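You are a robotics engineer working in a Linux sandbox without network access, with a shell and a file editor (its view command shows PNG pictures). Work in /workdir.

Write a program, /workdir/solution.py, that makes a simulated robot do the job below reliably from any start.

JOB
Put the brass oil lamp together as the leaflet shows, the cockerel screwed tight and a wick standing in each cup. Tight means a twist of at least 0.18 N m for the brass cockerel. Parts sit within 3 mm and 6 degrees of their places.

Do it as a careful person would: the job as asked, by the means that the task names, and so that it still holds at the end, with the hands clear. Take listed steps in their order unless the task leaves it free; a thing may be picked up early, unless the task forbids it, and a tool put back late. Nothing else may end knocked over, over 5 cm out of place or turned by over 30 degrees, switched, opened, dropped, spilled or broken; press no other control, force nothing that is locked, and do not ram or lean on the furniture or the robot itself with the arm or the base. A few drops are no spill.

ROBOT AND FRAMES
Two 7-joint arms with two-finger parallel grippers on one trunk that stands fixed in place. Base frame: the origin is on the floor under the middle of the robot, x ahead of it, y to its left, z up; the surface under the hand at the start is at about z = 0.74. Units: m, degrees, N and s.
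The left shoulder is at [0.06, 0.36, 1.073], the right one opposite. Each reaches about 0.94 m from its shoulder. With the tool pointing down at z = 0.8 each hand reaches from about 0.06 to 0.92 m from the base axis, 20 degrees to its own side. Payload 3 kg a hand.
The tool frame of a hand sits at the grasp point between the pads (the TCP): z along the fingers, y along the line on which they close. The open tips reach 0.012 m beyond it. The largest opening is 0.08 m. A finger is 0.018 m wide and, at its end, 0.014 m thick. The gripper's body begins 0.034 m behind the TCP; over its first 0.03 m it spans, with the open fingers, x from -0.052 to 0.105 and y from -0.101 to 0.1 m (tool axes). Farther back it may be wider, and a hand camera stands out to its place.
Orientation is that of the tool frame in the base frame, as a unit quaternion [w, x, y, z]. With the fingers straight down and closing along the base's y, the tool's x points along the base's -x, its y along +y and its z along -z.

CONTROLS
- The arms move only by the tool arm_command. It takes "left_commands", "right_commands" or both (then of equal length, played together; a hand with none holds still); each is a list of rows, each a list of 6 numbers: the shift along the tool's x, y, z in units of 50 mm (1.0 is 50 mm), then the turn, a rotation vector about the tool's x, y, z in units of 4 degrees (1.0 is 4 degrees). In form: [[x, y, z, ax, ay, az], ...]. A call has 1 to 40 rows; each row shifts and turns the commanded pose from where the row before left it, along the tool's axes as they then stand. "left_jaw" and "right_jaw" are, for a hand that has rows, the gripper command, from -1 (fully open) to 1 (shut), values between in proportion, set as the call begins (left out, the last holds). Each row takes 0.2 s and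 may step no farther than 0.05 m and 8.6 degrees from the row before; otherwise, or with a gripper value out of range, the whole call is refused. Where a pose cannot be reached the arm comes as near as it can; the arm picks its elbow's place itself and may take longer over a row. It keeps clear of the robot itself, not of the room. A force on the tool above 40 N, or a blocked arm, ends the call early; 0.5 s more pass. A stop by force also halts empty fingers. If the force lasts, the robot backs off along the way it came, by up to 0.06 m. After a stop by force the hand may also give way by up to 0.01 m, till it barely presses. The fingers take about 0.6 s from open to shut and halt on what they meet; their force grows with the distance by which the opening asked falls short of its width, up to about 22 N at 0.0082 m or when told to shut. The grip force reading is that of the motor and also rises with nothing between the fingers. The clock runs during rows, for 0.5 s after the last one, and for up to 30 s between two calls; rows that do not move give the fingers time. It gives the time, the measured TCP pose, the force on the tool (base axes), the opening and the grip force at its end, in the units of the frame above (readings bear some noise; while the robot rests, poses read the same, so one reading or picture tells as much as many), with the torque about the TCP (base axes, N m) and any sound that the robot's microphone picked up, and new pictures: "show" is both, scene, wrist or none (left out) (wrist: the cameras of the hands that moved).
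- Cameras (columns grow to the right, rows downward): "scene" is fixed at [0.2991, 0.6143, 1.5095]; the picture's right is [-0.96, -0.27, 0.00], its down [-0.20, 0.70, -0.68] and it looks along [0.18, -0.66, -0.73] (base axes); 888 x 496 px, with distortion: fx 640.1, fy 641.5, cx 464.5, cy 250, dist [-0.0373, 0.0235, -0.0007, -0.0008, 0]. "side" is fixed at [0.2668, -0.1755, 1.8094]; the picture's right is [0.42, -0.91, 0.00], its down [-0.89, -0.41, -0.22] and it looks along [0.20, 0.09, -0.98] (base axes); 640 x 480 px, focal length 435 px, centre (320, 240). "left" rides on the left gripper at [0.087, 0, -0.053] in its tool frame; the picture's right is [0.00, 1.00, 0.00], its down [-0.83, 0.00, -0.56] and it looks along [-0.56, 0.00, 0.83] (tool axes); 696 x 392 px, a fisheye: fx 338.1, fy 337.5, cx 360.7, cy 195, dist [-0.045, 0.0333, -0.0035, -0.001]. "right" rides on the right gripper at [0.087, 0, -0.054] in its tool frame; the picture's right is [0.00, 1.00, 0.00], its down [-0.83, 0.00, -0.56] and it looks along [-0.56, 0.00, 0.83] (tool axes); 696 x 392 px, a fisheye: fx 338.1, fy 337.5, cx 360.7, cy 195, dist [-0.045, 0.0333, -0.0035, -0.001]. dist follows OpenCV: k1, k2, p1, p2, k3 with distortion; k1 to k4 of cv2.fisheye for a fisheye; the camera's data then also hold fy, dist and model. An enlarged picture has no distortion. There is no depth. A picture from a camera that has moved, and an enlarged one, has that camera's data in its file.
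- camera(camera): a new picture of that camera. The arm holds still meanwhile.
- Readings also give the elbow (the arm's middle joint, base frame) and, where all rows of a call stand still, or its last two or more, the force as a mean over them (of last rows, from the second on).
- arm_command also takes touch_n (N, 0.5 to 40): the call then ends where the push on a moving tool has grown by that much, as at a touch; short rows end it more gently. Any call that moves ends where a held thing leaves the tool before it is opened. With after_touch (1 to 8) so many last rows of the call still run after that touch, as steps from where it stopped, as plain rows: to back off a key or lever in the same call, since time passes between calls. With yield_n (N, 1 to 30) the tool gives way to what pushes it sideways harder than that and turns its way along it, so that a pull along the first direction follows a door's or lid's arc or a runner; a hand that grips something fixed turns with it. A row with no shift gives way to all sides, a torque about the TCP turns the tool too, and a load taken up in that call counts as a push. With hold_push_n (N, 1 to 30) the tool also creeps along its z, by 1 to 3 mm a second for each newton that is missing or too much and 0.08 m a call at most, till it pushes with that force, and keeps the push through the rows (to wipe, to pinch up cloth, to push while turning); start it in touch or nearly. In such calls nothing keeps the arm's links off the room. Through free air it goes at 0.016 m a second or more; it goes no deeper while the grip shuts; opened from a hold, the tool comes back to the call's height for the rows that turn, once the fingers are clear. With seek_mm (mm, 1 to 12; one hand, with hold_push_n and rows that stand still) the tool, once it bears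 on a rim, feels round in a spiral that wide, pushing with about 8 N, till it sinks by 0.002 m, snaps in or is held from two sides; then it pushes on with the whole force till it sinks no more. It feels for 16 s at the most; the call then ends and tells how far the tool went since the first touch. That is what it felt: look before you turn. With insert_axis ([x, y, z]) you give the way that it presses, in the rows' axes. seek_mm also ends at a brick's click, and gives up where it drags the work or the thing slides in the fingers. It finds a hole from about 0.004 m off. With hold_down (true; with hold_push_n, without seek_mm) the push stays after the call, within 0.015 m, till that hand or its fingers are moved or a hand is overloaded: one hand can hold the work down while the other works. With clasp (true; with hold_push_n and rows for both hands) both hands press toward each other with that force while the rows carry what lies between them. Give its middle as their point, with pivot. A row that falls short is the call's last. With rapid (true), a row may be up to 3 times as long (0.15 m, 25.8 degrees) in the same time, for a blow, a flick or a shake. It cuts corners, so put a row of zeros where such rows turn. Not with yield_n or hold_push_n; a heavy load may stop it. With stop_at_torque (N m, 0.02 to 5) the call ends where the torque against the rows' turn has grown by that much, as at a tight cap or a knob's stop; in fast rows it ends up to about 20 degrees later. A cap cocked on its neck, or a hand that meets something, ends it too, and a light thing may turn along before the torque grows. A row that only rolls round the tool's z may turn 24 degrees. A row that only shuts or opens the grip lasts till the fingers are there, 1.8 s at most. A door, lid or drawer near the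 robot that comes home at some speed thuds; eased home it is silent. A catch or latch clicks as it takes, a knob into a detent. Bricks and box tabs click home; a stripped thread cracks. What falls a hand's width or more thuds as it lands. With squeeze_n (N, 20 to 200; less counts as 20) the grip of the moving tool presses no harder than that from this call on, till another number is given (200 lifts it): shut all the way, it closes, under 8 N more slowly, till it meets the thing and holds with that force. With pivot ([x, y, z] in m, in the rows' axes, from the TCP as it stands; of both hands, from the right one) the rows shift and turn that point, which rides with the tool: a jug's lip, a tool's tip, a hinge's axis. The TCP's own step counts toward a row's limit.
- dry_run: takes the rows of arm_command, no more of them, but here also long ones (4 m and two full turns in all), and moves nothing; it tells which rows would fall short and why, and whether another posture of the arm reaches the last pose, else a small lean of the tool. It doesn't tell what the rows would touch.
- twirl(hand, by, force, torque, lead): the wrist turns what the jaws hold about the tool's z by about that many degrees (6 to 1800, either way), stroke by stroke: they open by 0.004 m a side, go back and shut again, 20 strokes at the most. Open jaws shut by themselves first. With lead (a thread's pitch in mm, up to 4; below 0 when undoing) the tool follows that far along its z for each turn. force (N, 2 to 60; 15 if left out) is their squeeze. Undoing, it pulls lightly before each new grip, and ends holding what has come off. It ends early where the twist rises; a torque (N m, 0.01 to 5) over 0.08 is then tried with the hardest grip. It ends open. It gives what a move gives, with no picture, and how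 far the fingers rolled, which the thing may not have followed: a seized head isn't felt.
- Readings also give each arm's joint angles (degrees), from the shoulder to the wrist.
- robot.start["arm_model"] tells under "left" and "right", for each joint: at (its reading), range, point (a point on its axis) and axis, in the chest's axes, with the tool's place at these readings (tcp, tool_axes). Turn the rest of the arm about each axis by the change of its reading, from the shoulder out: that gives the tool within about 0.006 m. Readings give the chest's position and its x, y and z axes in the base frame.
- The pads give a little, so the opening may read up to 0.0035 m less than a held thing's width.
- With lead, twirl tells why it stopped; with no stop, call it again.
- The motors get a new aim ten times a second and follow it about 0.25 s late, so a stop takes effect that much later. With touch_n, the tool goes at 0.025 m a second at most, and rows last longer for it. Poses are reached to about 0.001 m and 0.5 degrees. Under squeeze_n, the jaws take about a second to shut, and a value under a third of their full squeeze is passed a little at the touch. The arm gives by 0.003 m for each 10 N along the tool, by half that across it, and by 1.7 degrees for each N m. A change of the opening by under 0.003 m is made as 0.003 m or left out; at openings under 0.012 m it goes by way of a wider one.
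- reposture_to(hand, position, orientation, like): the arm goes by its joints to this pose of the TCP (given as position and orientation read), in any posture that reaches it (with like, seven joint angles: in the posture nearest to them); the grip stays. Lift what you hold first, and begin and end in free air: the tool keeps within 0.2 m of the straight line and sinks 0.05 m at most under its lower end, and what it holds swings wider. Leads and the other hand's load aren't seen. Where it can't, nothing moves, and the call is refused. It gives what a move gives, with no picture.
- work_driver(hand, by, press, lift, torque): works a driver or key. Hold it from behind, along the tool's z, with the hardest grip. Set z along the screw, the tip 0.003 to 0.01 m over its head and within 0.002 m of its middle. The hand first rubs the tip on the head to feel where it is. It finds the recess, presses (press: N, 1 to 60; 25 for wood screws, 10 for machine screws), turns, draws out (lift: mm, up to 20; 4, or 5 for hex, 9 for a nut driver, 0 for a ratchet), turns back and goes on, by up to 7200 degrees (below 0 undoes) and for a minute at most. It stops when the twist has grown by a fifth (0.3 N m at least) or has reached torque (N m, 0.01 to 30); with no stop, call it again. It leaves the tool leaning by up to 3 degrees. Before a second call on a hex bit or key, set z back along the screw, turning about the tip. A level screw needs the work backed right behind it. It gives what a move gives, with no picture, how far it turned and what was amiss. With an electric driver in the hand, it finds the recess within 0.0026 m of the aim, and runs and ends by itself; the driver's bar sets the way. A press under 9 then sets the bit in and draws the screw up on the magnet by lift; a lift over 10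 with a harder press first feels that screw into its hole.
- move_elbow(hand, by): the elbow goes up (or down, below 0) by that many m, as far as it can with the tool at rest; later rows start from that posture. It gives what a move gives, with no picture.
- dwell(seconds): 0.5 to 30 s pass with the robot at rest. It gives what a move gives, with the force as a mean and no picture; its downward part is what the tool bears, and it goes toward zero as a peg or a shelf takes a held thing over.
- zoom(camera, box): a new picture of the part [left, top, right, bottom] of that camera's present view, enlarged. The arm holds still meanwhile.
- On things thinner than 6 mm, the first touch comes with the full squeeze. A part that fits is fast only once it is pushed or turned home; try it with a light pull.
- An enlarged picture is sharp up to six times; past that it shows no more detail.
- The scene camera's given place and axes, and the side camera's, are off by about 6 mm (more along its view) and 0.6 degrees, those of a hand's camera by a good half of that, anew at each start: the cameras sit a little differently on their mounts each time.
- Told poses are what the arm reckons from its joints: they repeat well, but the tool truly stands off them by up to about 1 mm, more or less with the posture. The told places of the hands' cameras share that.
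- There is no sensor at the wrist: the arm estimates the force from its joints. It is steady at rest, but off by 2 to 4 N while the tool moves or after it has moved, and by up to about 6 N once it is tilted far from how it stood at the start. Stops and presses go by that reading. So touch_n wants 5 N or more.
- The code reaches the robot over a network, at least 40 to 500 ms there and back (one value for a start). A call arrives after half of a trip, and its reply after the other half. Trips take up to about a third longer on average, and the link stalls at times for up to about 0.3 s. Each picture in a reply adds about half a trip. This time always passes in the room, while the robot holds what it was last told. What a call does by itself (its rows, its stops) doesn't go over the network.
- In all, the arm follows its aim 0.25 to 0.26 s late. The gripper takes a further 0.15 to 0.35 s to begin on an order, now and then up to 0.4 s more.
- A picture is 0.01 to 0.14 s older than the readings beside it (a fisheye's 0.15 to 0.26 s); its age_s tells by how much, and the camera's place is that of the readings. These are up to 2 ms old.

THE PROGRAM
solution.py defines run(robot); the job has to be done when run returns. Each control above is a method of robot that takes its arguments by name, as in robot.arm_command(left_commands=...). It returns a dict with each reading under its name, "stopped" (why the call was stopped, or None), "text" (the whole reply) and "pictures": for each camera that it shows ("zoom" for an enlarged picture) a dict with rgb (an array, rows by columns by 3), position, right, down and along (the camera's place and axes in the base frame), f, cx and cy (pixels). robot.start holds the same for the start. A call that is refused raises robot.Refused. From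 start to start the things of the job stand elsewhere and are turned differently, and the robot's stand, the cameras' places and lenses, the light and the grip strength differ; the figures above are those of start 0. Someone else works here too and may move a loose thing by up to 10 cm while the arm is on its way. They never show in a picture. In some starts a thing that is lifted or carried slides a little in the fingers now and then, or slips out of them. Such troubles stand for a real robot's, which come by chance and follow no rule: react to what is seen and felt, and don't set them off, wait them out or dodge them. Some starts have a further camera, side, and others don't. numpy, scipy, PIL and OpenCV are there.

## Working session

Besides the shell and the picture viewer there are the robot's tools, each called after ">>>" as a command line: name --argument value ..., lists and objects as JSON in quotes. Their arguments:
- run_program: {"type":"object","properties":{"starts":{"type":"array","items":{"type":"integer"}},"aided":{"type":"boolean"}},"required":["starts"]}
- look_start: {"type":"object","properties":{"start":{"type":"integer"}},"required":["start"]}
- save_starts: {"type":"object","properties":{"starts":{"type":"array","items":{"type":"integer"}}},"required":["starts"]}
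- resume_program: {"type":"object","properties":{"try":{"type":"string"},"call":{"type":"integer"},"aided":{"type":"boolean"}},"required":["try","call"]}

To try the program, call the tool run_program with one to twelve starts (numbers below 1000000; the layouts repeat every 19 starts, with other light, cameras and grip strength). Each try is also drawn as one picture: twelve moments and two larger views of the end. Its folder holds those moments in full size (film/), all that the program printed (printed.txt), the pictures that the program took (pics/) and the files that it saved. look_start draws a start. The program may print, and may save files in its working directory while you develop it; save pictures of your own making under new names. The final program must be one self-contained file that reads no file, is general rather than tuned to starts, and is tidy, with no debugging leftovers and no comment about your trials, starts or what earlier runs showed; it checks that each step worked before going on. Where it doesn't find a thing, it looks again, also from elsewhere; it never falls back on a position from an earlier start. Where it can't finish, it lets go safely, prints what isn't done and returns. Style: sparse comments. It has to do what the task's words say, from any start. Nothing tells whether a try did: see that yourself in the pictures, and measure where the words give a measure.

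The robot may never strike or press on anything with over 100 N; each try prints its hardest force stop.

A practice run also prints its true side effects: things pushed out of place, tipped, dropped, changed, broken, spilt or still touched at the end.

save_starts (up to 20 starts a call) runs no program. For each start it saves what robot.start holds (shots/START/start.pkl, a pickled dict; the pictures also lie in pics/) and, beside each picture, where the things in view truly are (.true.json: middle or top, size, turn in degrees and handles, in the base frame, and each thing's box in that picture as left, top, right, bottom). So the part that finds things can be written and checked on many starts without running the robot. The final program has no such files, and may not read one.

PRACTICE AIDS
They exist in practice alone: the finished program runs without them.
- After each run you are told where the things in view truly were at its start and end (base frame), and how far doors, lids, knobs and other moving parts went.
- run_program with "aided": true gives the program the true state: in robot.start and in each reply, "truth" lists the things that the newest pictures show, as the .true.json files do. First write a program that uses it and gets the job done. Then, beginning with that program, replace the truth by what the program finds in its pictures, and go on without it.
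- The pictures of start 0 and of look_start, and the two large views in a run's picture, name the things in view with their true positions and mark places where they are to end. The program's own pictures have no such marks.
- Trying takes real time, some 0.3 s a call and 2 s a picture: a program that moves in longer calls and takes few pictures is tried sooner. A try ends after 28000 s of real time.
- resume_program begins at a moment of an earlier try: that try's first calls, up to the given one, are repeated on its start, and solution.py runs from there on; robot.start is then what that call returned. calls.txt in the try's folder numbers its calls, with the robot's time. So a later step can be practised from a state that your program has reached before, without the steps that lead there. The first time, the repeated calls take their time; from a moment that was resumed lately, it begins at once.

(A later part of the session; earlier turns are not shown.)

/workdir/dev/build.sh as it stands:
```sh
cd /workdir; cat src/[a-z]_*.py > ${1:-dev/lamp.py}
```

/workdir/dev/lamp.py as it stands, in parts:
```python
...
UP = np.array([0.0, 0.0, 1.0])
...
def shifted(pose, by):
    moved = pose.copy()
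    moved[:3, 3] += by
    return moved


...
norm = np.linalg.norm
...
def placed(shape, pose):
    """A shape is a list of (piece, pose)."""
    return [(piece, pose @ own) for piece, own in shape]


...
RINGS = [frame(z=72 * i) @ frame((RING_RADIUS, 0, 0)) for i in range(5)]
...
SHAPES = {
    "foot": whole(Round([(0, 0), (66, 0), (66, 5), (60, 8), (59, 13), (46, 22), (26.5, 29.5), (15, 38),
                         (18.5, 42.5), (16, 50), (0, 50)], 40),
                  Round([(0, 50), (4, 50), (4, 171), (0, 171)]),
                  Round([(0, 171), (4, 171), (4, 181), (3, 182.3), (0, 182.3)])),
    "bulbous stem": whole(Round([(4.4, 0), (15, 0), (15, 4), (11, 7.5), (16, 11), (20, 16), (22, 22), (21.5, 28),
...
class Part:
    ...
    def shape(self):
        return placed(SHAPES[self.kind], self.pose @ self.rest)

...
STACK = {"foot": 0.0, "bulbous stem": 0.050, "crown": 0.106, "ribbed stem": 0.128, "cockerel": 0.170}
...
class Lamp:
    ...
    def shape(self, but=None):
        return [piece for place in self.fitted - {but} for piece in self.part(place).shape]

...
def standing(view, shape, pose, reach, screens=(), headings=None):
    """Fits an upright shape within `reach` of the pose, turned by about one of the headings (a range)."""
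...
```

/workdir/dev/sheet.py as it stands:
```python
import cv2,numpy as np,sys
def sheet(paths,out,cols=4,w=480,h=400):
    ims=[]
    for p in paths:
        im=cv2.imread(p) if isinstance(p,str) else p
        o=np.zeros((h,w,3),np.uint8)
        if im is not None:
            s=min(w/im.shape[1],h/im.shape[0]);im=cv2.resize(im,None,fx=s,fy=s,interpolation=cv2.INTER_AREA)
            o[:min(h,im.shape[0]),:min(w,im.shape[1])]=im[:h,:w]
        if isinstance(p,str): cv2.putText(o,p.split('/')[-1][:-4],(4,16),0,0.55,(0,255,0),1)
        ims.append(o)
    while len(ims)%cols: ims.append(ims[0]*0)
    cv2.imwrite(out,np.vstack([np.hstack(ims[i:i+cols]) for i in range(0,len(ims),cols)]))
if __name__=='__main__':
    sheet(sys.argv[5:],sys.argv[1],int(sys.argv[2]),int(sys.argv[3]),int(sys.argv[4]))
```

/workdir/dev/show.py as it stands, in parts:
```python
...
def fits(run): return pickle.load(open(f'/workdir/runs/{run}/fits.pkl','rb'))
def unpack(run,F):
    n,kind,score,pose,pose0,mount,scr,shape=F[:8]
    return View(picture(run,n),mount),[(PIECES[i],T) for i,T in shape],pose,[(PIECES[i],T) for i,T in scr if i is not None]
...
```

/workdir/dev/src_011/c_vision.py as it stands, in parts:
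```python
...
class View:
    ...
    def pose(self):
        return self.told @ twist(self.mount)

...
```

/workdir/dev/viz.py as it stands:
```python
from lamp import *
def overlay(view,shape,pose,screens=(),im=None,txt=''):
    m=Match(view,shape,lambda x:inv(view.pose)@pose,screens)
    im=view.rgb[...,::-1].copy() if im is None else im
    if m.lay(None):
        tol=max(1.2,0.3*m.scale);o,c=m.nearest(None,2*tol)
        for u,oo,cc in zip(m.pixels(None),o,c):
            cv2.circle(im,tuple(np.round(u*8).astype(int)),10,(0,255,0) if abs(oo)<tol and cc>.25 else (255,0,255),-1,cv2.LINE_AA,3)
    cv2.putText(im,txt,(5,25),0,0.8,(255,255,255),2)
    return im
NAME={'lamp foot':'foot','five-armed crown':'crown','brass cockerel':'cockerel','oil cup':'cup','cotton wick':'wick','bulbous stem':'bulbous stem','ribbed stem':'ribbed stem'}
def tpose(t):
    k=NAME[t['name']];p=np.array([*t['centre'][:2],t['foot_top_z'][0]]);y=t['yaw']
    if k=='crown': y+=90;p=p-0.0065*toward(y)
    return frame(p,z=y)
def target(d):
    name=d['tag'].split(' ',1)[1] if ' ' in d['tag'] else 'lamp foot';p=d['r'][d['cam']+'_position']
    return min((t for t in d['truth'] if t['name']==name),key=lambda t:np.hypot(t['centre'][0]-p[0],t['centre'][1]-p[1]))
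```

```bash
cd /workdir; for s in 11 17 7; do echo "== $s"; grep -B3 -A6 -E "SETBACK (stopped|the fingers lost)" runs/013_start$s/log.txt | grep -v "fit lamp" | cut -c1-250; done
```

```text
== 11
[128 214s]    still_there -> crown s=0.51 d(0.5 0.1 -0.7) 0.1s
[130 217s]    grasp -> gap 0.0278 off(-0.5 0.3 -0.4) grip 38.1 0.1s
[131 218s]    arm left {} [0.5782, 0.279, 0.8604] F [-0.9, -1.7, -0.4] Mz 0.03 gap 0.0 the held thing left the tool; the comman  
[131 218s] SETBACK stopped in row 4 (left hand): the held thing left the tool; the commanded pose is now the measured one
[135 224s]    TRUTH new five-armed crown [0.576, 0.271, 0.751] tilt 0 [0.74, 0.762]
[149 239s]    find_loose -> True rib:0.94(0.481,0.188) cup:0.93(0.513,0.085) cup:0.92(0.703,-0.018) cup:0.92(0.512,0.001) cup:0.91(0.773,-0.168) wic:0.90(0.620,-0.221) wic:0.89(0.441,-0.009) cup:0.89(0.606,-0.119) wic:0.86(0.706,-0.187) wic:0.83(0.68
[149 239s]    site_at -> [0.64  0.125 0.74 ] 12 4.3s
[149 239s]    best_way -> 1.2 0.0s
[151 239s] take crown left ease 1.20 (0.575 0.277 0.760 y-6 t-0) -> place 2 (0.640 0.125 0.891 y-60 t-0)
--
[241 424s]    arm left {'stop_at_torque': 0.32} [0.6327, 0.1271, 0.9645] F [-9.4, 0.6, 3.4] Mz 0.13 gap 0.0077   
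[246 437s]    arm left {'stop_at_torque': 0.32} [0.637, 0.1247, 0.9636] F [-2.6, 8.3, 0.5] Mz 0.1 gap 0.0079   
[251 450s]    arm left {'stop_at_torque': 0.32} [0.6385, 0.1164, 0.9655] F [6.7, -1.0, 3.6] Mz 0.04 gap 0.0077   
[255 458s] SETBACK the fingers lost the cockerel
[259 464s]    TRUTH new lamp foot [0.652, 0.114, 0.831] tilt 0 [0.74, 0.922]
[273 480s]    find_loose -> True cup:0.92(0.774,-0.169) cup:0.91(0.513,0.084) wic:0.91(0.621,-0.221) cup:0.90(0.512,0.002) cup:0.90(0.702,-0.017) cup:0.89(0.608,-0.119) wic:0.89(0.441,-0.009) wic:0.87(0.682,-0.070) wic:0.87(0.807,-0.072) wic:0.85(0.7
[277 488s]    fit cockerel s=0.67 d(0.3 0.0) turn -174.1 err(0.5 0.5 -2.0) tilt0 2.3s
[277 488s]    examine -> 4 0.3 2.3s
[281 500s]    arm left {'stop_at_torque': 0.32, 'hold_push_n': 5} [0.6524, 0.1141, 0.9679] F [-2.3, 1.6, 3.8] Mz 0.03 gap 0.0077   
--
[478 779s]    still_there -> wick s=0.87 d(1.6 0.0 -0.4) 0.1s
[480 782s]    grasp -> gap 0.0043 off(0.4 0.3 -0.1) grip 38.1 0.1s
[482 786s]    arm left {} [0.6113, -0.1603, 1.0694] F [-4.2, -2.2, -1.8] Mz 0.19 gap 0.0 the held thing left the tool; the comman [('heard', 'thud')] 
[482 786s] SETBACK stopped in row 6 (left hand): the held thing left the tool; the commanded pose is now the measured one
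[486 792s]    TRUTH new cotton wick [0.614, -0.198, 0.757] tilt 0 [0.74, 0.774]
[500 808s]    find_loose -> True wic:0.89(0.614,-0.200) wic:0.84(0.807,-0.073) 0.1s
[500 808s]    best_way -> 1.08 0.3s
[502 808s] take wick left ease 1.08 (0.614 -0.200 0.772 y-75 t-30) -> place 11 (0.630 0.177 0.888 y-55 t-30)
[504 817s]    elbow left [0.253, 0.264, 1.318] 
== 17
[113 241s]    still_there -> crown s=0.69 d(0.0 0.0 -0.5) 0.1s
[115 245s]    grasp -> gap 0.0277 off(-0.1 -0.8 0.6) grip 39.2 0.1s
[116 247s]    arm left {} [0.6588, 0.1262, 0.8596] F [-0.3, -0.9, 2.2] Mz -0.05 gap 0.0 the held thing left the tool; the comman  
[116 247s] SETBACK stopped in row 4 (left hand): the held thing left the tool; the commanded pose is now the measured one
[134 278s]    elbow right [0.187, -0.3421, 1.373] 
[136 280s]    find_loose -> True rib:0.92(0.517,0.245) wic:0.92(0.460,-0.162) cup:0.91(0.448,-0.049) cup:0.91(0.447,0.060) cup:0.91(0.537,-0.367) cup:0.90(0.621,-0.329) wic:0.89(0.394,-0.230) wic:0.89(0.544,-0.179) wic:0.87(0.689,-0.148) cup:0.86(0.4
[136 280s]    site_at -> [ 0.58 -0.07  0.74] 0 5.1s
[136 280s]    way_aside -> wick [ 0.689 -0.148] (np.float64(0.71), array([ 0.39, -0.  ])) 0.7s
[136 280s]    way_aside -> wick [ 0.689 -0.148] (np.float64(0.71), array([ 0.39, -0.  ])) 0.7s
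--
[179 372s]    still_there -> crown s=0.76 d(0.5 0.1 -0.7) 0.1s
[181 377s]    grasp -> gap 0.0277 off(-0.5 -0.2 0.3) grip 38.8 0.1s
[182 379s]    arm left {} [0.6617, 0.1245, 0.8607] F [0.4, -0.2, 1.5] Mz -0.06 gap 0.0 the held thing left the tool; the comman  
[182 379s] SETBACK stopped in row 4 (left hand): the held thing left the tool; the commanded pose is now the measured one
[187 388s]    TRUTH new five-armed crown [0.665, 0.129, 0.751] tilt 0 [0.74, 0.762]
[201 411s]    find_loose -> True wic:0.92(0.460,-0.162) cup:0.91(0.539,-0.368) wic:0.91(0.544,-0.179) cup:0.91(0.447,0.059) cup:0.90(0.622,-0.330) rib:0.89(0.518,0.245) cup:0.87(0.447,-0.049) wic:0.85(0.393,-0.231) wic:0.84(0.387,-0.001) cup:0.83(0.4
[201 411s]    site_at -> [ 0.58 -0.07  0.74] 0 5.2s
[201 411s]    best_way -> 1.2 0.0s
[204 427s] take crown left ease 1.20 (0.661 0.123 0.760 y-60 t-0) -> place 2 (0.580 -0.070 0.891 y-72 t-0)
== 7
```

```bash
cd /workdir; for s in 7 13; do echo "== $s"; grep -B7 -A2 -E "SETBACK the foot did" runs/013_start$s/log.txt | cut -c1-250; done; echo; grep -h -A6 "move_foot" runs/013_start{6,8,9,10,11,12,15,16,17,18}/log.txt | grep -E "move_foot|arm " | cut -c1-200
```

```text
== 7
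[102 183s]    site_at -> [0.6  0.06 0.74] None 4.2s
[102 183s]    site_at -> [ 0.63 -0.03  0.74] 36 4.2s
[102 183s] move_foot left (0.631 0.030 0.897 y-69 t-0) -> [ 0.63 -0.03  0.74]
[105 215s]    fit lamp s=0.72 d(-0.1 0.3) turn 0.0 err(-0.2 1.5 0.0) tilt0 0.1s
[107 217s]    still_there -> foot s=0.69 d(0.4 -0.1 0.1) 0.1s
[109 220s]    grasp -> gap 0.0079 off(-0.3 -0.5 0.7) grip 33.8 0.1s
[111 222s]    arm left {'touch_n': 7} [0.6311, 0.0225, 0.8982] F [-2.6, -4.6, 1.3] Mz 0.12 gap 0.0079 the force on the tool changed by as much  
[114 226s] SETBACK the foot did not get to its place
[118 232s]    TRUTH new lamp foot [0.632, 0.02, 0.831] tilt 0 [0.74, 0.922]
[132 249s]    fit lamp s=0.77 d(-0.8 0.8) turn 0.0 err(-0.8 1.1 -0.0) tilt0 0.1s
--
[132 249s]    site_at -> [0.6  0.06 0.74] None 4.2s
[132 249s]    site_at -> [ 0.63 -0.03  0.74] 36 4.3s
[132 249s] move_foot left (0.631 0.021 0.897 y-84 t-0) -> [ 0.63 -0.03  0.74]
[135 282s]    fit lamp s=0.73 d(0.4 0.6) turn 0.0 err(-0.4 1.7 -0.0) tilt0 0.1s
[137 283s]    still_there -> foot s=0.67 d(0.1 -0.8 0.6) 0.1s
[139 286s]    grasp -> gap 0.0079 off(-0.3 -0.2 0.6) grip 34.3 0.1s
[141 288s]    arm left {'touch_n': 7} [0.6311, 0.0214, 0.8977] F [-2.5, 2.9, 0.5] Mz 0.19 gap 0.0079 the force on the tool changed by as much  
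[144 292s] SETBACK the foot did not get to its place
[162 315s]    fit lamp s=0.76 d(-0.5 0.4) turn 0.0 err(0.7 0.3 0.0) tilt0 0.1s
[162 315s]    find_loose -> True cup:0.92(0.697,-0.135) rib:0.91(0.541,-0.086) cup:0.90(0.715,-0.301) cup:0.90(0.781,0.072) wic:0.89(0.686,-0.214) cup:0.88(0.457,-0.291) wic:0.87(0.438,-0.176) cup:0.86(0.837,0.055) wic:0.84(0.539,-0.030) wic:0.83(0.4
== 13
[40 61s]    site_at -> [ 0.6  -0.    0.74] None 4.4s
[40 61s]    site_at -> [ 0.66 -0.    0.74] 36 1.5s
[40 61s] move_foot left (0.626 -0.045 0.897 y-75 t-0) -> [ 6.60000000e-01 -3.88578059e-16  7.40000000e-01]
[44 104s]    fit foot s=0.84 d(0.3 1.6) turn 0.0 err(-1.3 2.2 -0.0) tilt0 0.1s
[46 105s]    still_there -> foot s=0.80 d(-0.5 -0.1 0.1) 0.1s
[48 108s]    grasp -> gap 0.0078 off(0.2 -0.5 0.6) grip 40.7 0.1s
[50 110s]    arm left {'touch_n': 7} [0.6311, -0.0358, 0.8976] F [2.4, 0.4, -1.5] Mz 0.22 gap 0.0078 the force on the tool changed by as much  
[53 114s] SETBACK the foot did not get to its place
[57 120s]    TRUTH new lamp foot [0.632, -0.038, 0.831] tilt 0 [0.74, 0.922]
[71 137s]    fit foot s=0.87 d(1.5 0.1) turn 0.0 err(-0.9 1.1 0.0) tilt0 0.1s

[40 62s] move_foot left (0.752 0.021 0.897 y-135 t15) -> [0.66 0.03 0.74]
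[39 63s] move_foot left (0.637 0.024 0.897 y-75 t-0) -> [0.6  0.03 0.74]
```

```bash
cd /workdir; for s in 6 7 8 9 10 11 12 13 15 16 17 18; do grep -A9 "take crown" runs/013_start$s/log.txt | grep -E "take crown|grasp|SETBACK|load" | cut -c1-190 | sed "s/^/$s /"; done
```

```text
6 [79 139s] take crown left ease 1.20 (0.640 0.272 0.760 y-60 t-0) -> place 2 (0.555 0.042 0.891 y-60 t-0)
6 [86 153s]    grasp -> gap 0.0278 off(0.5 -0.1 0.0) grip 41.7 0.1s
6 [90 159s]    load crown True took d(-0.0 -0.2 -0.2) sw 0.0 err(-1.0 0.7 0.7) tilt0 | s=0.50 d(-0.0 -0.2 -0.2) sw 0.0 | s=0.59 d(0.5 -0.3 -0.4) sw 0.1
7 [230 435s] take crown left ease 1.20 (0.687 0.225 0.760 y36 t-0) -> place 2 (0.632 -0.032 0.891 y-108 t-0)
7 [237 448s]    grasp -> gap 0.0278 off(0.0 0.1 0.5) grip 34.9 0.1s
7 [241 456s]    load crown True took d(1.5 -0.1 -1.0) sw 0.1 err(0.0 2.4 1.7) tilt0 | s=0.36 d(0.0 -0.2 -0.2) sw 0.0 | s=0.72 d(1.5 -0.1 -1.0) sw 0.1
8 [62 100s] take crown left ease 1.20 (0.670 0.193 0.760 y-90 t-0) -> place 2 (0.683 -0.019 0.891 y-108 t-0)
8 [69 113s]    grasp -> gap 0.0278 off(0.2 -0.4 -0.0) grip 32.0 0.1s
8 [73 118s]    load crown True took d(-0.0 0.5 -1.1) sw 0.0 err(1.5 2.3 1.9) tilt0 | s=0.67 d(-0.0 0.5 -1.1) sw 0.0 | s=0.72 d(-0.3 0.5 -0.9) sw 0.0
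9 [75 120s] take crown left ease 1.20 (0.765 0.313 0.760 y-162 t-0) -> place 2 (0.661 0.030 0.891 y-108 t-0)
9 [80 129s] SETBACK the crown has moved
10 [94 174s] take crown left ease 1.20 (0.672 0.231 0.760 y-84 t-0) -> place 2 (0.601 0.029 0.891 y-60 t-0)
10 [101 186s]    grasp -> gap 0.0278 off(-0.1 0.2 0.2) grip 25.0 0.1s
10 [105 192s]    load crown True took d(0.7 -0.4 -0.5) sw 0.1 err(-0.5 0.7 2.2) tilt1 | s=0.47 d(0.0 -0.4 -0.1) sw 0.0 | s=0.67 d(0.7 -0.4 -0.5) sw 0.1
11 [97 163s] take crown left ease 1.20 (0.606 0.327 0.760 y-78 t-0) -> place 2 (0.639 0.125 0.891 y-60 t-0)
11 [102 172s] SETBACK the crown has moved
11 [123 196s] take crown left ease 1.20 (0.578 0.278 0.760 y-78 t-0) -> place 2 (0.640 0.124 0.891 y-60 t-0)
11 [130 217s]    grasp -> gap 0.0278 off(-0.5 0.3 -0.4) grip 38.1 0.1s
11 [131 218s] SETBACK stopped in row 4 (left hand): the held thing left the tool; the commanded pose is now the measured one
11 [151 239s] take crown left ease 1.20 (0.575 0.277 0.760 y-6 t-0) -> place 2 (0.640 0.125 0.891 y-60 t-0)
11 [158 261s]    grasp -> gap 0.0278 off(0.0 0.3 0.0) grip 37.8 0.1s
11 [162 267s]    load crown True took d(0.8 0.7 -0.9) sw 0.1 err(0.1 1.0 1.2) tilt0 | s=0.46 d(0.0 0.7 -0.5) sw 0.0 | s=0.71 d(0.8 0.7 -0.9) sw 0.1
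12 [62 124s] take crown left ease 1.20 (0.616 0.233 0.760 y-150 t-0) -> place 2 (0.575 -0.020 0.891 y-84 t-0)
12 [69 140s]    grasp -> gap 0.0278 off(0.0 -0.1 1.0) grip 20.9 0.1s
12 [73 147s]    load crown True took d(0.0 -0.1 -1.1) sw 0.0 err(0.0 0.3 1.8) tilt0 | s=0.65 d(0.0 -0.1 -1.1) sw 0.0 | s=0.70 d(0.1 -0.1 -1.1) sw 0.2
13 [126 226s] take crown left ease 1.20 (0.678 0.189 0.760 y-42 t-0) -> place 2 (0.630 -0.030 0.891 y-108 t-0)
13 [133 237s]    grasp -> gap 0.0278 off(-0.4 -0.2 0.8) grip 41.1 0.1s
13 [137 243s]    load crown True took d(-0.0 -0.9 -1.4) sw 0.0 err(-0.2 1.8 1.9) tilt0 | s=0.71 d(-0.0 -0.9 -1.4) sw 0.0 | s=0.71 d(0.0 -0.9 -1.4) sw 0.0
15 [62 108s] take crown left ease 1.08 (0.780 0.235 0.760 y66 t-0) -> place 2 (0.603 0.152 0.891 y-48 t-0)
15 [69 123s]    grasp -> gap 0.0278 off(0.5 -0.1 0.2) grip 21.9 0.1s
15 [73 130s]    load crown True took d(1.0 -0.2 -0.7) sw 0.4 err(-0.9 0.9 1.4) tilt0 | s=0.36 d(0.0 -0.2 -0.2) sw 0.0 | s=0.51 d(1.1 -0.4 -0.7) sw 0.2 | s=0.73 d(1.0 -0.2 -0.7) sw 0.4
16 [61 104s] take crown left ease 1.20 (0.672 0.243 0.760 y-30 t-0) -> place 2 (0.506 0.011 0.891 y-72 t-0)
16 [68 116s]    grasp -> gap 0.0277 off(0.1 -0.3 0.4) grip 42.3 0.1s
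16 [72 122s]    load crown True took d(0.7 -0.3 -0.8) sw 0.1 err(-0.4 0.5 1.1) tilt0 | s=0.49 d(-0.0 -0.4 -0.4) sw 0.0 | s=0.67 d(0.7 -0.3 -0.8) sw 0.1
17 [108 230s] take crown left ease 1.20 (0.657 0.123 0.760 y-66 t-0) -> place 2 (0.580 -0.070 0.891 y-72 t-0)
17 [115 245s]    grasp -> gap 0.0277 off(-0.1 -0.8 0.6) grip 39.2 0.1s
17 [116 247s] SETBACK stopped in row 4 (left hand): the held thing left the tool; the commanded pose is now the measured one
17 [174 360s] take crown left ease 1.20 (0.658 0.124 0.760 y-138 t-0) -> place 2 (0.580 -0.070 0.891 y-72 t-0)
17 [181 377s]    grasp -> gap 0.0277 off(-0.5 -0.2 0.3) grip 38.8 0.1s
17 [182 379s] SETBACK stopped in row 4 (left hand): the held thing left the tool; the commanded pose is now the measured one
17 [204 427s] take crown left ease 1.20 (0.661 0.123 0.760 y-60 t-0) -> place 2 (0.580 -0.070 0.891 y-72 t-0)
17 [209 434s] take crown left ease 1.20 (0.664 0.123 0.760 y9 t-0) -> place 2 (0.580 -0.070 0.891 y-72 t-0)
17 [216 451s]    grasp -> gap 0.0277 off(0.3 -0.2 -0.1) grip 39.0 0.1s
17 [221 460s]    load crown True took d(0.7 0.1 -0.6) sw 0.0 err(0.5 1.0 1.5) tilt0 | s=0.50 d(0.0 -0.0 -0.3) sw 0.0 | s=0.69 d(0.7 0.1 -0.6) sw 0.0
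18 [63 106s] take crown left ease 1.20 (0.760 0.259 0.760 y-66 t-0) -> place 2 (0.643 0.061 0.891 y-48 t-0)
18 [70 118s]    grasp -> gap 0.0276 off(0.5 -0.3 0.1) grip 26.2 0.1s
18 [74 124s]    load crown True took d(0.0 0.2 1.9) sw 0.0 err(-0.6 0.4 1.3) tilt0 | s=0.57 d(0.0 0.2 1.9) sw 0.0 | s=0.64 d(0.4 0.2 1.7) sw 0.1
```

```bash
cd /workdir; sed -n '/take cockerel/,/^\[30[3-9] /p' runs/013_start11/log.txt | cut -c1-220 | head -60
```

```text
[80 138s] take cockerel left ease 0.94 (0.764 0.168 0.790 y-100 t-18) -> place None (0.450 -0.090 0.790 y-75 t-18)
[83 145s]    TRUTH new oil cup [0.512, 0.002, 0.751] tilt 0 [0.74, 0.762]
[83 145s]    fit cockerel s=0.70 d(-0.1 2.6) turn 1.9 err(0.3 3.0 0.0) tilt0 1.5s
[85 148s]    still_there -> cockerel s=0.84 d(-1.5 -0.2 0.8) 0.1s
[87 150s]    grasp -> gap 0.0077 off(0.1 -0.5 -0.5) grip 38.5 0.1s
[91 157s]    load cockerel True took d(-4.0 0.0 2.2) sw 1.6 err(0.5 -0.7 -1.4) tilt0 | s=0.54 d(-0.4 0.1 -1.3) sw 0.0 | s=0.71 d(-4.0 0.0 2.2) sw 1.6
[93 161s]    lower -> off(0.5 0.7 0.3) F [-2.3, -1.5, -3.3] gap 0.0077 0.0s
[95 163s]    best_way -> 1.2 0.0s
[97 163s] take crown left ease 1.20 (0.606 0.327 0.760 y-78 t-0) -> place 2 (0.639 0.125 0.891 y-60 t-0)
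[100 169s]    TRUTH new brass cockerel [0.451, -0.093, 0.774] tilt 0 [0.74, 0.808]
[100 169s]    fit crown s=0.73 d(-1.2 0.2) turn 0.6 err(0.2 1.0 0.0) tilt0 1.6s
[102 172s]    TRUTH new five-armed crown [0.579, 0.272, 0.751] tilt 0 [0.74, 0.762]
[102 172s]    still_there -> crown s=0.08 d(-0.2 -1.6 -3.1) 0.1s
[102 172s] SETBACK the crown has moved
[121 196s]    fit lamp s=0.69 d(0.0 -0.3) turn 0.0 err(0.6 -0.1 0.0) tilt0 0.1s
[121 196s]    find_loose -> True cup:0.92(0.774,-0.168) cup:0.91(0.703,-0.017) wic:0.91(0.441,-0.010) cup:0.90(0.514,0.084) wic:0.89(0.621,-0.220) cup:0.89(0.512,0.001) cup:0.88(0.607,-0.119) rib:0.87(0.481,0.188) wic:0.
[121 196s]    site_at -> [0.64  0.124 0.74 ] 12 4.8s
[121 196s]    best_way -> 1.2 0.0s
[123 196s] take crown left ease 1.20 (0.578 0.278 0.760 y-78 t-0) -> place 2 (0.640 0.124 0.891 y-60 t-0)
[126 211s]    fit crown s=0.75 d(-0.5 0.8) turn 2.4 err(0.2 0.8 0.0) tilt0 1.5s
[128 214s]    still_there -> crown s=0.51 d(0.5 0.1 -0.7) 0.1s
[130 217s]    grasp -> gap 0.0278 off(-0.5 0.3 -0.4) grip 38.1 0.1s
[131 218s]    arm left {} [0.5782, 0.279, 0.8604] F [-0.9, -1.7, -0.4] Mz 0.03 gap 0.0 the held thing left the tool; the comman  
[131 218s] SETBACK stopped in row 4 (left hand): the held thing left the tool; the commanded pose is now the measured one
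[135 224s]    TRUTH new five-armed crown [0.576, 0.271, 0.751] tilt 0 [0.74, 0.762]
[149 239s]    fit lamp s=0.80 d(0.1 0.6) turn 0.0 err(0.6 0.8 -0.0) tilt0 0.1s
[149 239s]    find_loose -> True rib:0.94(0.481,0.188) cup:0.93(0.513,0.085) cup:0.92(0.703,-0.018) cup:0.92(0.512,0.001) cup:0.91(0.773,-0.168) wic:0.90(0.620,-0.221) wic:0.89(0.441,-0.009) cup:0.89(0.606,-0.119) wic:0.
[149 239s]    site_at -> [0.64  0.125 0.74 ] 12 4.3s
[149 239s]    best_way -> 1.2 0.0s
[151 239s] take crown left ease 1.20 (0.575 0.277 0.760 y-6 t-0) -> place 2 (0.640 0.125 0.891 y-60 t-0)
[154 255s]    fit crown s=0.80 d(-1.5 0.5) turn 3.2 err(-0.5 -0.0 0.0) tilt0 1.5s
[156 257s]    still_there -> crown s=0.74 d(0.2 0.1 -1.2) 0.1s
[158 261s]    grasp -> gap 0.0278 off(0.0 0.3 0.0) grip 37.8 0.1s
[162 267s]    load crown True took d(0.8 0.7 -0.9) sw 0.1 err(0.1 1.0 1.2) tilt0 | s=0.46 d(0.0 0.7 -0.5) sw 0.0 | s=0.71 d(0.8 0.7 -0.9) sw 0.1
[163 267s]    fit lamp s=0.80 d(0.3 0.0) turn 0.0 err(1.0 0.8 -0.0) tilt0 0.1s
[165 270s]    arm left {'touch_n': 7} [0.6405, 0.1241, 0.9412] F [-0.6, -1.2, -5.7] Mz 0.06 gap 0.0278 the force on the tool changed by as much  
[166 276s]    arm left {'hold_push_n': 8, 'seek_mm': 4} [0.6397, 0.1245, 0.8884] F [-2.1, -1.4, -4.4] Mz 0.05 gap 0.0278 it sank and bears again, or is held from  []
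[166 276s]    lower -> off(-0.3 0.4 -2.6) F [-2.1, -1.4, -4.4] gap 0.0278 0.0s
[169 278s]    fit crown s=0.66 d(-0.5 0.5) turn -0.3 err(0.1 0.5 -0.0) tilt0 0.7s
[169 278s]    examine -> 2 0.7 0.8s
[169 278s]    best_way -> 1.2 0.0s
[171 278s] take ribbed stem left ease 1.20 (0.481 0.188 0.773 y-60 t-0) -> place 3 (0.639 0.125 0.901 y-63 t-0)
[174 283s]    fit ribbed stem s=0.88 d(-0.6 1.2) turn 0.0 err(-0.6 1.6 -0.0) tilt0 0.1s
[176 284s]    still_there -> ribbed stem s=0.92 d(0.4 -0.6 -0.7) 0.1s
[178 287s]    grasp -> gap 0.0257 off(0.7 -0.1 0.3) grip 37.7 0.1s
[182 292s]    load ribbed stem True took d(-0.0 1.0 -1.9) sw 0.0 err(-0.3 1.6 2.0) tilt0 | s=0.69 d(-0.0 1.0 -1.9) sw 0.0 | s=0.81 d(-0.9 1.0 -1.0) sw 0.4
[183 292s]    fit lamp s=0.58 d(0.3 -0.2) turn -0.0 err(0.7 1.1 -0.0) tilt0 0.1s
[185 297s]    lower -> off(-0.2 0.3 1.5) F [-0.5, 0.0, 1.7] gap 0.0257 0.0s
[188 300s]    fit ribbed stem s=0.83 d(0.2 -0.9) turn 0.0 err(-0.1 0.2 -0.0) tilt0 0.1s
[188 300s]    examine -> 3 0.9 0.1s
[188 300s]    best_way -> 1.2 0.1s
[190 300s] take cockerel left ease 1.20 (0.451 -0.092 0.790 y-80 t-0) -> place 4 (0.640 0.125 0.960 y-3 t-0)
[193 304s]    fit cockerel s=0.75 d(0.5 1.4) turn 4.9 err(0.6 2.0 0.0) tilt0 1.8s
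[195 307s]    still_there -> cockerel s=0.86 d(-0.1 -0.3 0.2) 0.1s
[197 310s]    grasp -> gap 0.0077 off(0.7 0.5 -0.1) grip 38.0 0.1s
[201 316s]    load cockerel True took d(0.0 1.0 -0.6) sw 0.0 err(-1.3 0.6 0.9) tilt0 | s=0.75 d(0.0 1.0 -0.6) sw 0.0 | s=0.82 d(-0.7 1.0 -0.3) sw 0.4
[202 316s]    fit lamp s=0.62 d(-0.1 -0.2) turn -0.0 err(0.6 0.9 -0.0) tilt0 0.2s
[204 320s]    arm left {'touch_n': 7} [0.6393, 0.1246, 0.9705] F [-1.6, -1.5, -3.4] Mz 0.12 gap 0.0077 the force on the tool changed by as much  
[205 328s]    arm left {'hold_push_n': 8, 'seek_mm': 4} [0.6359, 0.1248, 0.9678] F [3.7, 0.2, -1.6] Mz 0.08 gap 0.0077 it sank and bears again, or is held from  []
[205 328s]    lower -> off(-3.5 0.3 0.9) F [3.7, 0.2, -1.6] gap 0.0077 0.0s
```

```bash
cd /workdir; sed -n '/^\[204 /,/^\[30[3-9] /p' runs/013_start11/log.txt | grep -v find_loose | cut -c1-170 | head -32; for s in 6 7 8 10 12 13 15 16 17 18; do grep -A12 "take cockerel.*place 4" runs/013_start$s/log.txt | grep -E "touch_n|seek|lower|load" | cut -c1-150 | sed "s/^/$s /"; done
```

```text
[204 320s]    arm left {'touch_n': 7} [0.6393, 0.1246, 0.9705] F [-1.6, -1.5, -3.4] Mz 0.12 gap 0.0077 the force on the tool changed by as much  
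[205 328s]    arm left {'hold_push_n': 8, 'seek_mm': 4} [0.6359, 0.1248, 0.9678] F [3.7, 0.2, -1.6] Mz 0.08 gap 0.0077 it sank and bears again, or is held from  []
[205 328s]    lower -> off(-3.5 0.3 0.9) F [3.7, 0.2, -1.6] gap 0.0077 0.0s
[206 333s]    arm left {'stop_at_torque': 0.32, 'hold_push_n': 5} [0.6383, 0.1241, 0.9671] F [4.5, -4.6, 5.4] Mz -0.05 gap 0.0077   
[211 346s]    arm left {'stop_at_torque': 0.32, 'hold_push_n': 5} [0.6396, 0.1255, 0.9675] F [4.1, -6.0, 5.0] Mz 0.08 gap 0.0077   
[216 359s]    arm left {'stop_at_torque': 0.32} [0.6382, 0.126, 0.9673] F [5.6, -7.3, -2.3] Mz -0.05 gap 0.0077   
[221 372s]    arm left {'stop_at_torque': 0.32} [0.6368, 0.1254, 0.9663] F [1.1, -7.7, -0.1] Mz 0.06 gap 0.0077   
[226 384s]    arm left {'stop_at_torque': 0.32} [0.6352, 0.1272, 0.9653] F [-3.2, -7.5, 0.3] Mz 0.11 gap 0.0077   
[231 397s]    arm left {'stop_at_torque': 0.32} [0.6342, 0.1263, 0.9647] F [-7.1, -6.8, -0.1] Mz -0.01 gap 0.0077   
[236 410s]    arm left {'stop_at_torque': 0.32} [0.635, 0.1264, 0.9651] F [-10.7, -2.7, 2.9] Mz -0.09 gap 0.0077   
[241 424s]    arm left {'stop_at_torque': 0.32} [0.6327, 0.1271, 0.9645] F [-9.4, 0.6, 3.4] Mz 0.13 gap 0.0077   
[246 437s]    arm left {'stop_at_torque': 0.32} [0.637, 0.1247, 0.9636] F [-2.6, 8.3, 0.5] Mz 0.1 gap 0.0079   
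[251 450s]    arm left {'stop_at_torque': 0.32} [0.6385, 0.1164, 0.9655] F [6.7, -1.0, 3.6] Mz 0.04 gap 0.0077   
[255 458s] SETBACK the fingers lost the cockerel
[259 464s]    TRUTH new lamp foot [0.652, 0.114, 0.831] tilt 0 [0.74, 0.922]
[273 480s]    fit lamp s=0.64 d(0.7 8.6) turn 26.4 err(0.2 0.5 0.0) tilt0 1.6s
[277 488s]    fit cockerel s=0.67 d(0.3 0.0) turn -174.1 err(0.5 0.5 -2.0) tilt0 2.3s
[277 488s]    examine -> 4 0.3 2.3s
[281 500s]    arm left {'stop_at_torque': 0.32, 'hold_push_n': 5} [0.6524, 0.1141, 0.9679] F [-2.3, 1.6, 3.8] Mz 0.03 gap 0.0077   
[286 513s]    arm left {'stop_at_torque': 0.32, 'hold_push_n': 5} [0.6517, 0.1141, 0.9667] F [0.7, -3.3, 2.3] Mz 0.02 gap 0.0077   
[291 526s]    arm left {'stop_at_torque': 0.32} [0.6517, 0.1142, 0.9655] F [-0.8, -5.4, -2.8] Mz 0.07 gap 0.0077   
[296 537s]    arm left {'stop_at_torque': 0.32} [0.652, 0.114, 0.9656] F [-0.8, -0.2, -0.8] Mz -0.14 gap 0.0077 the torque grew by the amount asked; the  
[302 544s]    tighten -> True slack 0.03 0.32/7.7 0.32/7.7 0.27/7.7 0.35/7.7 0.48/7.7 0.61/7.7 0.0s
[305 546s]    fit cockerel s=0.80 d(0.3 0.4) turn -130.1 err(0.5 0.9 -0.0) tilt0 2.4s
6 [149 246s]    load cockerel True took d(-0.0 -0.2 -0.9) sw 0.0 err(0.2 0.1 1.2) tilt0 | s=0.79 d(-0.0 -0.2 -0.9) sw 0.0 | s=0.82 d(-0.7 -0.3 -0.4) sw 
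6 [152 249s]    lower -> off(0.5 -0.3 0.7) F [1.0, 0.3, 0.9] gap 0.0078 0.0s
7 [296 529s]    load cockerel True took d(0.0 -0.3 0.1) sw 0.0 err(0.3 0.4 -0.0) tilt0 | s=0.77 d(0.0 -0.3 0.1) sw 0.0 | s=0.80 d(0.7 -0.3 -0.7) sw 0.3
7 [299 533s]    arm left {'touch_n': 7} [0.6313, -0.0324, 0.9673] F [-4.0, -1.1, -0.8] Mz 0.19 gap 0.0078 the force on the tool changed by as much  
7 [299 533s]    lower -> off(-0.8 -0.7 -0.4) F [-4.0, -1.1, -0.8] gap 0.0078 0.0s
8 [112 168s]    load cockerel True took d(0.0 0.3 -0.7) sw 0.0 err(1.4 0.9 0.9) tilt0 | s=0.66 d(0.0 0.3 -0.7) sw 0.0 | s=0.67 d(-0.4 0.3 -0.5) sw 1.2
8 [115 171s]    arm left {'touch_n': 7} [0.6825, -0.0194, 0.9673] F [-2.2, -1.1, -0.4] Mz 0.26 gap 0.0078 the force on the tool changed by as much  
8 [115 171s]    lower -> off(-0.1 -0.2 0.6) F [-2.2, -1.1, -0.4] gap 0.0078 0.0s
10 [143 242s]    load cockerel True took d(-0.0 -0.6 0.2) sw 0.0 err(-0.6 -0.3 0.1) tilt0 | s=0.81 d(-0.0 -0.6 0.2) sw 0.0 | s=0.81 d(-0.1 -0.6 -0.0) sw 
10 [146 246s]    lower -> off(0.2 0.7 -0.3) F [0.6, 0.8, -1.9] gap 0.0078 0.0s
12 [112 231s]    load cockerel True took d(0.0 0.1 -0.2) sw 0.0 err(-1.0 -0.5 -0.8) tilt0 | s=0.80 d(0.0 0.1 -0.2) sw 0.0 | s=0.81 d(0.2 0.1 -0.5) sw 0.7
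12 [115 236s]    lower -> off(0.2 -0.1 -0.1) F [2.4, 1.5, 0.0] gap 0.0078 0.0s
13 [175 292s]    load cockerel True took d(0.0 -0.2 -0.5) sw 0.0 err(-0.5 0.6 1.0) tilt0 | s=0.81 d(0.0 -0.2 -0.5) sw 0.0 | s=0.83 d(0.2 -0.2 -0.7) sw 0.
13 [178 295s]    lower -> off(-0.4 -0.1 0.3) F [2.0, -2.7, -3.9] gap 0.0078 0.0s
15 [128 205s]    load cockerel True took d(0.0 -0.1 -0.9) sw 0.0 err(-1.2 0.5 1.3) tilt0 | s=0.70 d(0.0 -0.1 -0.9) sw 0.0 | s=0.76 d(-1.0 -0.1 -0.0) sw 0
15 [131 208s]    arm left {'touch_n': 7} [0.6017, 0.1508, 0.9672] F [1.6, -0.1, 1.0] Mz 0.13 gap 0.008 the force on the tool changed by as much  
15 [131 208s]    lower -> off(-1.0 -0.0 0.7) F [1.6, -0.1, 1.0] gap 0.008 0.0s
16 [113 193s]    load cockerel True took d(-0.0 0.6 -1.1) sw 0.0 err(1.2 -1.6 1.3) tilt0 | s=0.80 d(-0.0 0.6 -1.1) sw 0.0 | s=0.81 d(-0.6 0.6 -0.6) sw 0.
16 [116 196s]    lower -> off(0.4 -0.4 0.6) F [1.5, -1.7, 0.6] gap 0.0078 0.0s
17 [259 528s]    load cockerel True took d(0.0 0.8 0.7) sw 0.0 err(-1.3 -0.2 0.1) tilt0 | s=0.80 d(0.0 0.8 0.7) sw 0.0 | s=0.80 d(-0.2 0.8 0.8) sw 0.1
17 [262 534s]    lower -> off(0.0 -0.3 -0.5) F [-0.3, -2.6, -4.1] gap 0.0079 0.0s
18 [112 177s]    load cockerel True took d(0.0 0.6 -0.4) sw 0.0 err(-2.3 0.4 0.6) tilt0 | s=0.78 d(0.0 0.6 -0.4) sw 0.0 | s=0.83 d(-0.8 0.6 0.2) sw 0.5
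18 [115 180s]    lower -> off(-0.5 -0.5 0.2) F [-3.3, -1.9, -2.2] gap 0.008 0.0s
```

```bash
cd /workdir
cp -r src dev/src_013; cat src/d_survey.py | sed -n 1,75p; cat src/e_hand.py | sed -n 1,50p
```

```text
# ---------------------------------------------------------------- survey

COUNT = {"foot": 1, "bulbous stem": 1, "crown": 1, "ribbed stem": 1, "cockerel": 1, "cup": 5, "wick": 5}
RADIUS = {"foot": 0.066, "bulbous stem": 0.022, "crown": 0.082, "ribbed stem": 0.0135, "cockerel": 0.024,
          "cup": 0.022, "wick": 0.009}
HEIGHT = {"foot": 0.182, "bulbous stem": 0.056, "crown": 0.022, "ribbed stem": 0.042, "cockerel": 0.068,
          "cup": 0.022, "wick": 0.034}
SYMMETRY = {"crown": 72, "cockerel": 180}
UPRIGHT = frame()


def corners_of(shape):
    return np.vstack([carry(pose, facet) for piece, pose in shape for facet in piece.facets])


def settled(kind, turned):
    """The part, turned like that, standing on the plane z = 0 with its middle over the origin."""
    lowest = corners_of(placed(SHAPES[kind], turned))[:, 2].min()
    return shifted(turned, (*(-turned[:2, 2] * HEIGHT[kind] / 2), -lowest))


# The ways in which a part can lie after a fall, its top tipped toward x.
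FALLEN = {kind: [settled(kind, frame(y=tip, z=spin)) for tip, spin in ways] for kind, ways in {
    "bulbous stem": [(105, 0), (72, 0), (180, 0)], "crown": [(180, 0)], "ribbed stem": [(90, 0)],
    "cockerel": [(102, 90), (102, -90)], "cup": [(180, 0), (44, 0)], "wick": [(90, 0), (108, 0)]}.items()}


@dataclass(eq=False)
class Part:
    kind: str
    pose: np.ndarray
    rest: np.ndarray = field(default_factory=frame)
    strength: float = 0.0

    @property
    def shape(self):
        return placed(SHAPES[self.kind], self.pose @ self.rest)

    @property
    def fallen(self):
        return lean(self.rest) > 1

    @property
    def lying(self):
        return 1 < lean(self.rest) < 179

    @property
    def radius(self):
        return max(RADIUS[self.kind], HEIGHT[self.kind] / 2 * self.lying)

    @property
    def headings(self):
        """The turns that it takes to tell the part's own."""
        if self.lying or self.kind == "cockerel":
            return range(0, 360, 20)
        return range(0, 72, 6) if self.kind == "crown" else None


def disc(radius):
    return cv2.getStructuringElement(cv2.MORPH_ELLIPSE, (2 * radius + 1,) * 2)


def silhouette(view, shape, border=6):
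    """The shape's mask in the picture and the pixel at which that mask begins."""
    sizes = np.cumsum([len(facet) for piece, _ in shape for facet in piece.facets])
    pixels = np.clip(view.pixels(corners_of(shape)), -300, 1000)
    origin = np.floor(pixels.min(0)).astype(int) - border
    mask = np.zeros((pixels.max(0) - origin + border + 1).astype(int)[::-1], np.uint8)
    for facet in np.split(np.round((pixels - origin) * 8).astype(np.int32), sizes[:-1]):
        cv2.fillConvexPoly(mask, cv2.convexHull(facet), 1, shift=3)
    return mask, origin


def window(image, origin, size):
    shift = np.float32([[1, 0, -origin[0]], [0, 1, -origin[1]]])
# ---------------------------------------------------------------- the hand and arm

FLIP = frame(y=180)
SIDE = {"left": 1, "right": -1}
SHOULDER = {hand: np.array([0.06, 0.36 * side, 1.073]) for hand, side in SIDE.items()}
UPPER_ARM, FOREARM, WRIST_OFFSET, HAND_LENGTH = 0.327, 0.393, 0.088, 0.207
STRETCH = (0.20, 0.712)
ROLL_MIDDLE, ROLL_HALF = -45, 164

# Ranges of x, y and z in the tool's axes (mm); a finger's y counts from its pad.
FINGER_BLOCKS = [((-9, 9), (0, 14.5), (-6, 12)), ((-10, 10), (4, 20), (-15, -6)), ((-11, 11), (10, 27), (-34, -15))]
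HAND_BLOCKS = [
    ((-21, 21), (-102, 102), (-46, -33)), ((-31, 31), (-102, 102), (-115, -46)), ((-53, -30), (-17, 17), (-82, -43)),
    ((26, 92), (-14, 14), (-99, -68)), ((83, 99), (-14, 14), (-85, -48)), ((73, 106), (-14, 14), (-80, -55)),
    ((95, 113), (-14, 14), (-76, -62)), ((-72, 46), (-70, 70), (-160, -115)), ((-48, 48), (-48, 48), (-260, -160))]


def tool_at(point, yaw, tilt=0.0):
    """Fingers down; the camera is on the side away from `yaw`, and a positive tilt raises it."""
    return frame(point, z=yaw, y=tilt) @ FLIP


def yaw_of(tool):
    return bearing(tool[:, 1]) - 90


def drawn_back(tool, distance):
    return shifted(tool, -distance * tool[:3, 2])


def fingers(gap):
    """The fingers as a shape that hides things from the hand's camera."""
    one = [(Slab([(x[0], z[0]), (x[1], z[0]), (x[1], z[1]), (x[0], z[1])], y[1] - y[0]),
            frame((0, gap / 2 + sum(y) / 2000, 0))) for x, y, z in FINGER_BLOCKS]
    return one + placed(one, frame(z=180))


def off_hand(points, tool, gap, plenty):
    """How far the hand is from the nearest of the points, as a share of `plenty`."""
    blocks = np.array(HAND_BLOCKS + FINGER_BLOCKS) / 1000
    blocks[len(HAND_BLOCKS):, 1] += gap / 2
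    x, y, z = carry(inv(tool), points).T
    local = np.array([x, np.abs(y), z])[:, (z < 0.012 + plenty) & (np.abs(y) < 0.102 + plenty) & (np.abs(x) < 0.14)]
    over = np.maximum(np.maximum(blocks[..., :1] - local, local - blocks[..., 1:]), 0)
    return np.sqrt((over ** 2).sum(1).min(initial=plenty ** 2)) / plenty


def lowest(tool):
    """The height of the hand's lowest corner while its fingers close level."""
    corners = [corner for block in HAND_BLOCKS + FINGER_BLOCKS for corner in itertools.product(*block)]
```

```bash
cd /workdir; cat > dev/empty.py <<'E'
import sys,re
sys.path.insert(0,'/workdir/dev')
from show import *
res={}
for run in sys.argv[1:]:
    FF=fits(run);L=open(f'/workdir/runs/{run}/log.txt').read().split('\n')
    for i,l in enumerate(L):
        m=re.match(r'\[(\d+) .*load (.*?) True',l)
        if not m or ' fit ' not in L[i+1]: continue
        n=int(L[i+1][1:].split()[0]);kind=m[2]
        F=max([F for F in FF if F[0]==n],key=lambda F:F[2]);view,shape,pose,scr=unpack(run,F)
        if kind=='wick': P=shifted(pose,0.011*UP);scr=scr+placed(shape,pose)
        elif kind=='cup':
            C=[pose@shifted(r,-0.001*UP) for r in RINGS]
            P=min(C,key=lambda P:norm(view.project(P[None,:3,3])[0]-np.array(view.rgb.shape[1::-1])/2)) if hasattr(view,'project') else None
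            scr=scr+placed(shape,pose)
        else: P=shifted(pose,STACK[kind]*UP);scr=scr+placed(shape,pose)
        if P is None: continue
        _,s=standing(view,SHAPES[kind],P,0.012 if kind=='wick' else 0.008,scr,{'crown':range(-36,36,12),'cockerel':range(0,360,20)}.get(kind))
        res.setdefault(kind,[]).append(round(float(s),2))
for k,v in res.items(): print(k,sorted(v)[::-1][:14],len(v))
E
sh dev/build.sh; grep -n "def " src/c_vision.py; OMP_NUM_THREADS=1 python3 dev/empty.py 013_start{6,10,11,12,16,18}; grep -h -B1 "examine -> [0-9]* [0-9]" runs/013_start*/log.txt | grep -o "fit [a-z ]* s=[0-9.]*" | sort | awk -F' s=' '{if(!($1 in m))m[$1]=$2; n[$1]++} END{for(k in m)print k,"min",m[k],n[k]}'
```

```text
6:    def __init__(self, picture, mount=None):
17:    def pose(self):
20:    def lens(self, p):
29:    def pixels(self, points):
32:    def on_level(self, pixels, z):
39:    def shows(self, pixels, border=4):
43:    def slopes(self):
55:def sample(image, pixels):
60:def doubled(normals):
67:    def __init__(self, view, shape, place, screens=()):
71:    def lay(self, x):
81:    def pixels(self, x, points=None):
84:    def sweep(self, x, trials, blur_mm):
93:    def nearest(self, x, reach):
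104:    def score(self, x):
110:def refine(matches, x, spread, reaches_mm=(1.5, 1.0, 0.7, 0.5, 0.4, 0.4)):
134:def locate(view, shape, pose_of, spread, search, screens=(), blur_mm=0.8):
146:def span(half, step):
bulbous stem [0.14, 0.13, 0.13, 0.12, 0.12, 0.11] 6
crown [0.11, 0.1, 0.09, 0.09, 0.09, 0.08] 6
ribbed stem [0.23, 0.16, 0.15, 0.15, 0.14, 0.08] 6
cockerel [0.24, 0.22, 0.22, 0.21, 0.21, 0.12] 6
wick [0.43, 0.38, 0.36, 0.35, 0.34, 0.33, 0.33, 0.33, 0.33, 0.31, 0.3, 0.3, 0.3, 0.3] 33
fit ribbed stem min 0.74 11
fit cockerel min 0.67 12
fit wick min 0.83 90
fit bulbous stem min 0.75 12
fit cup min 0.79 55
fit crown min 0.47 11
```

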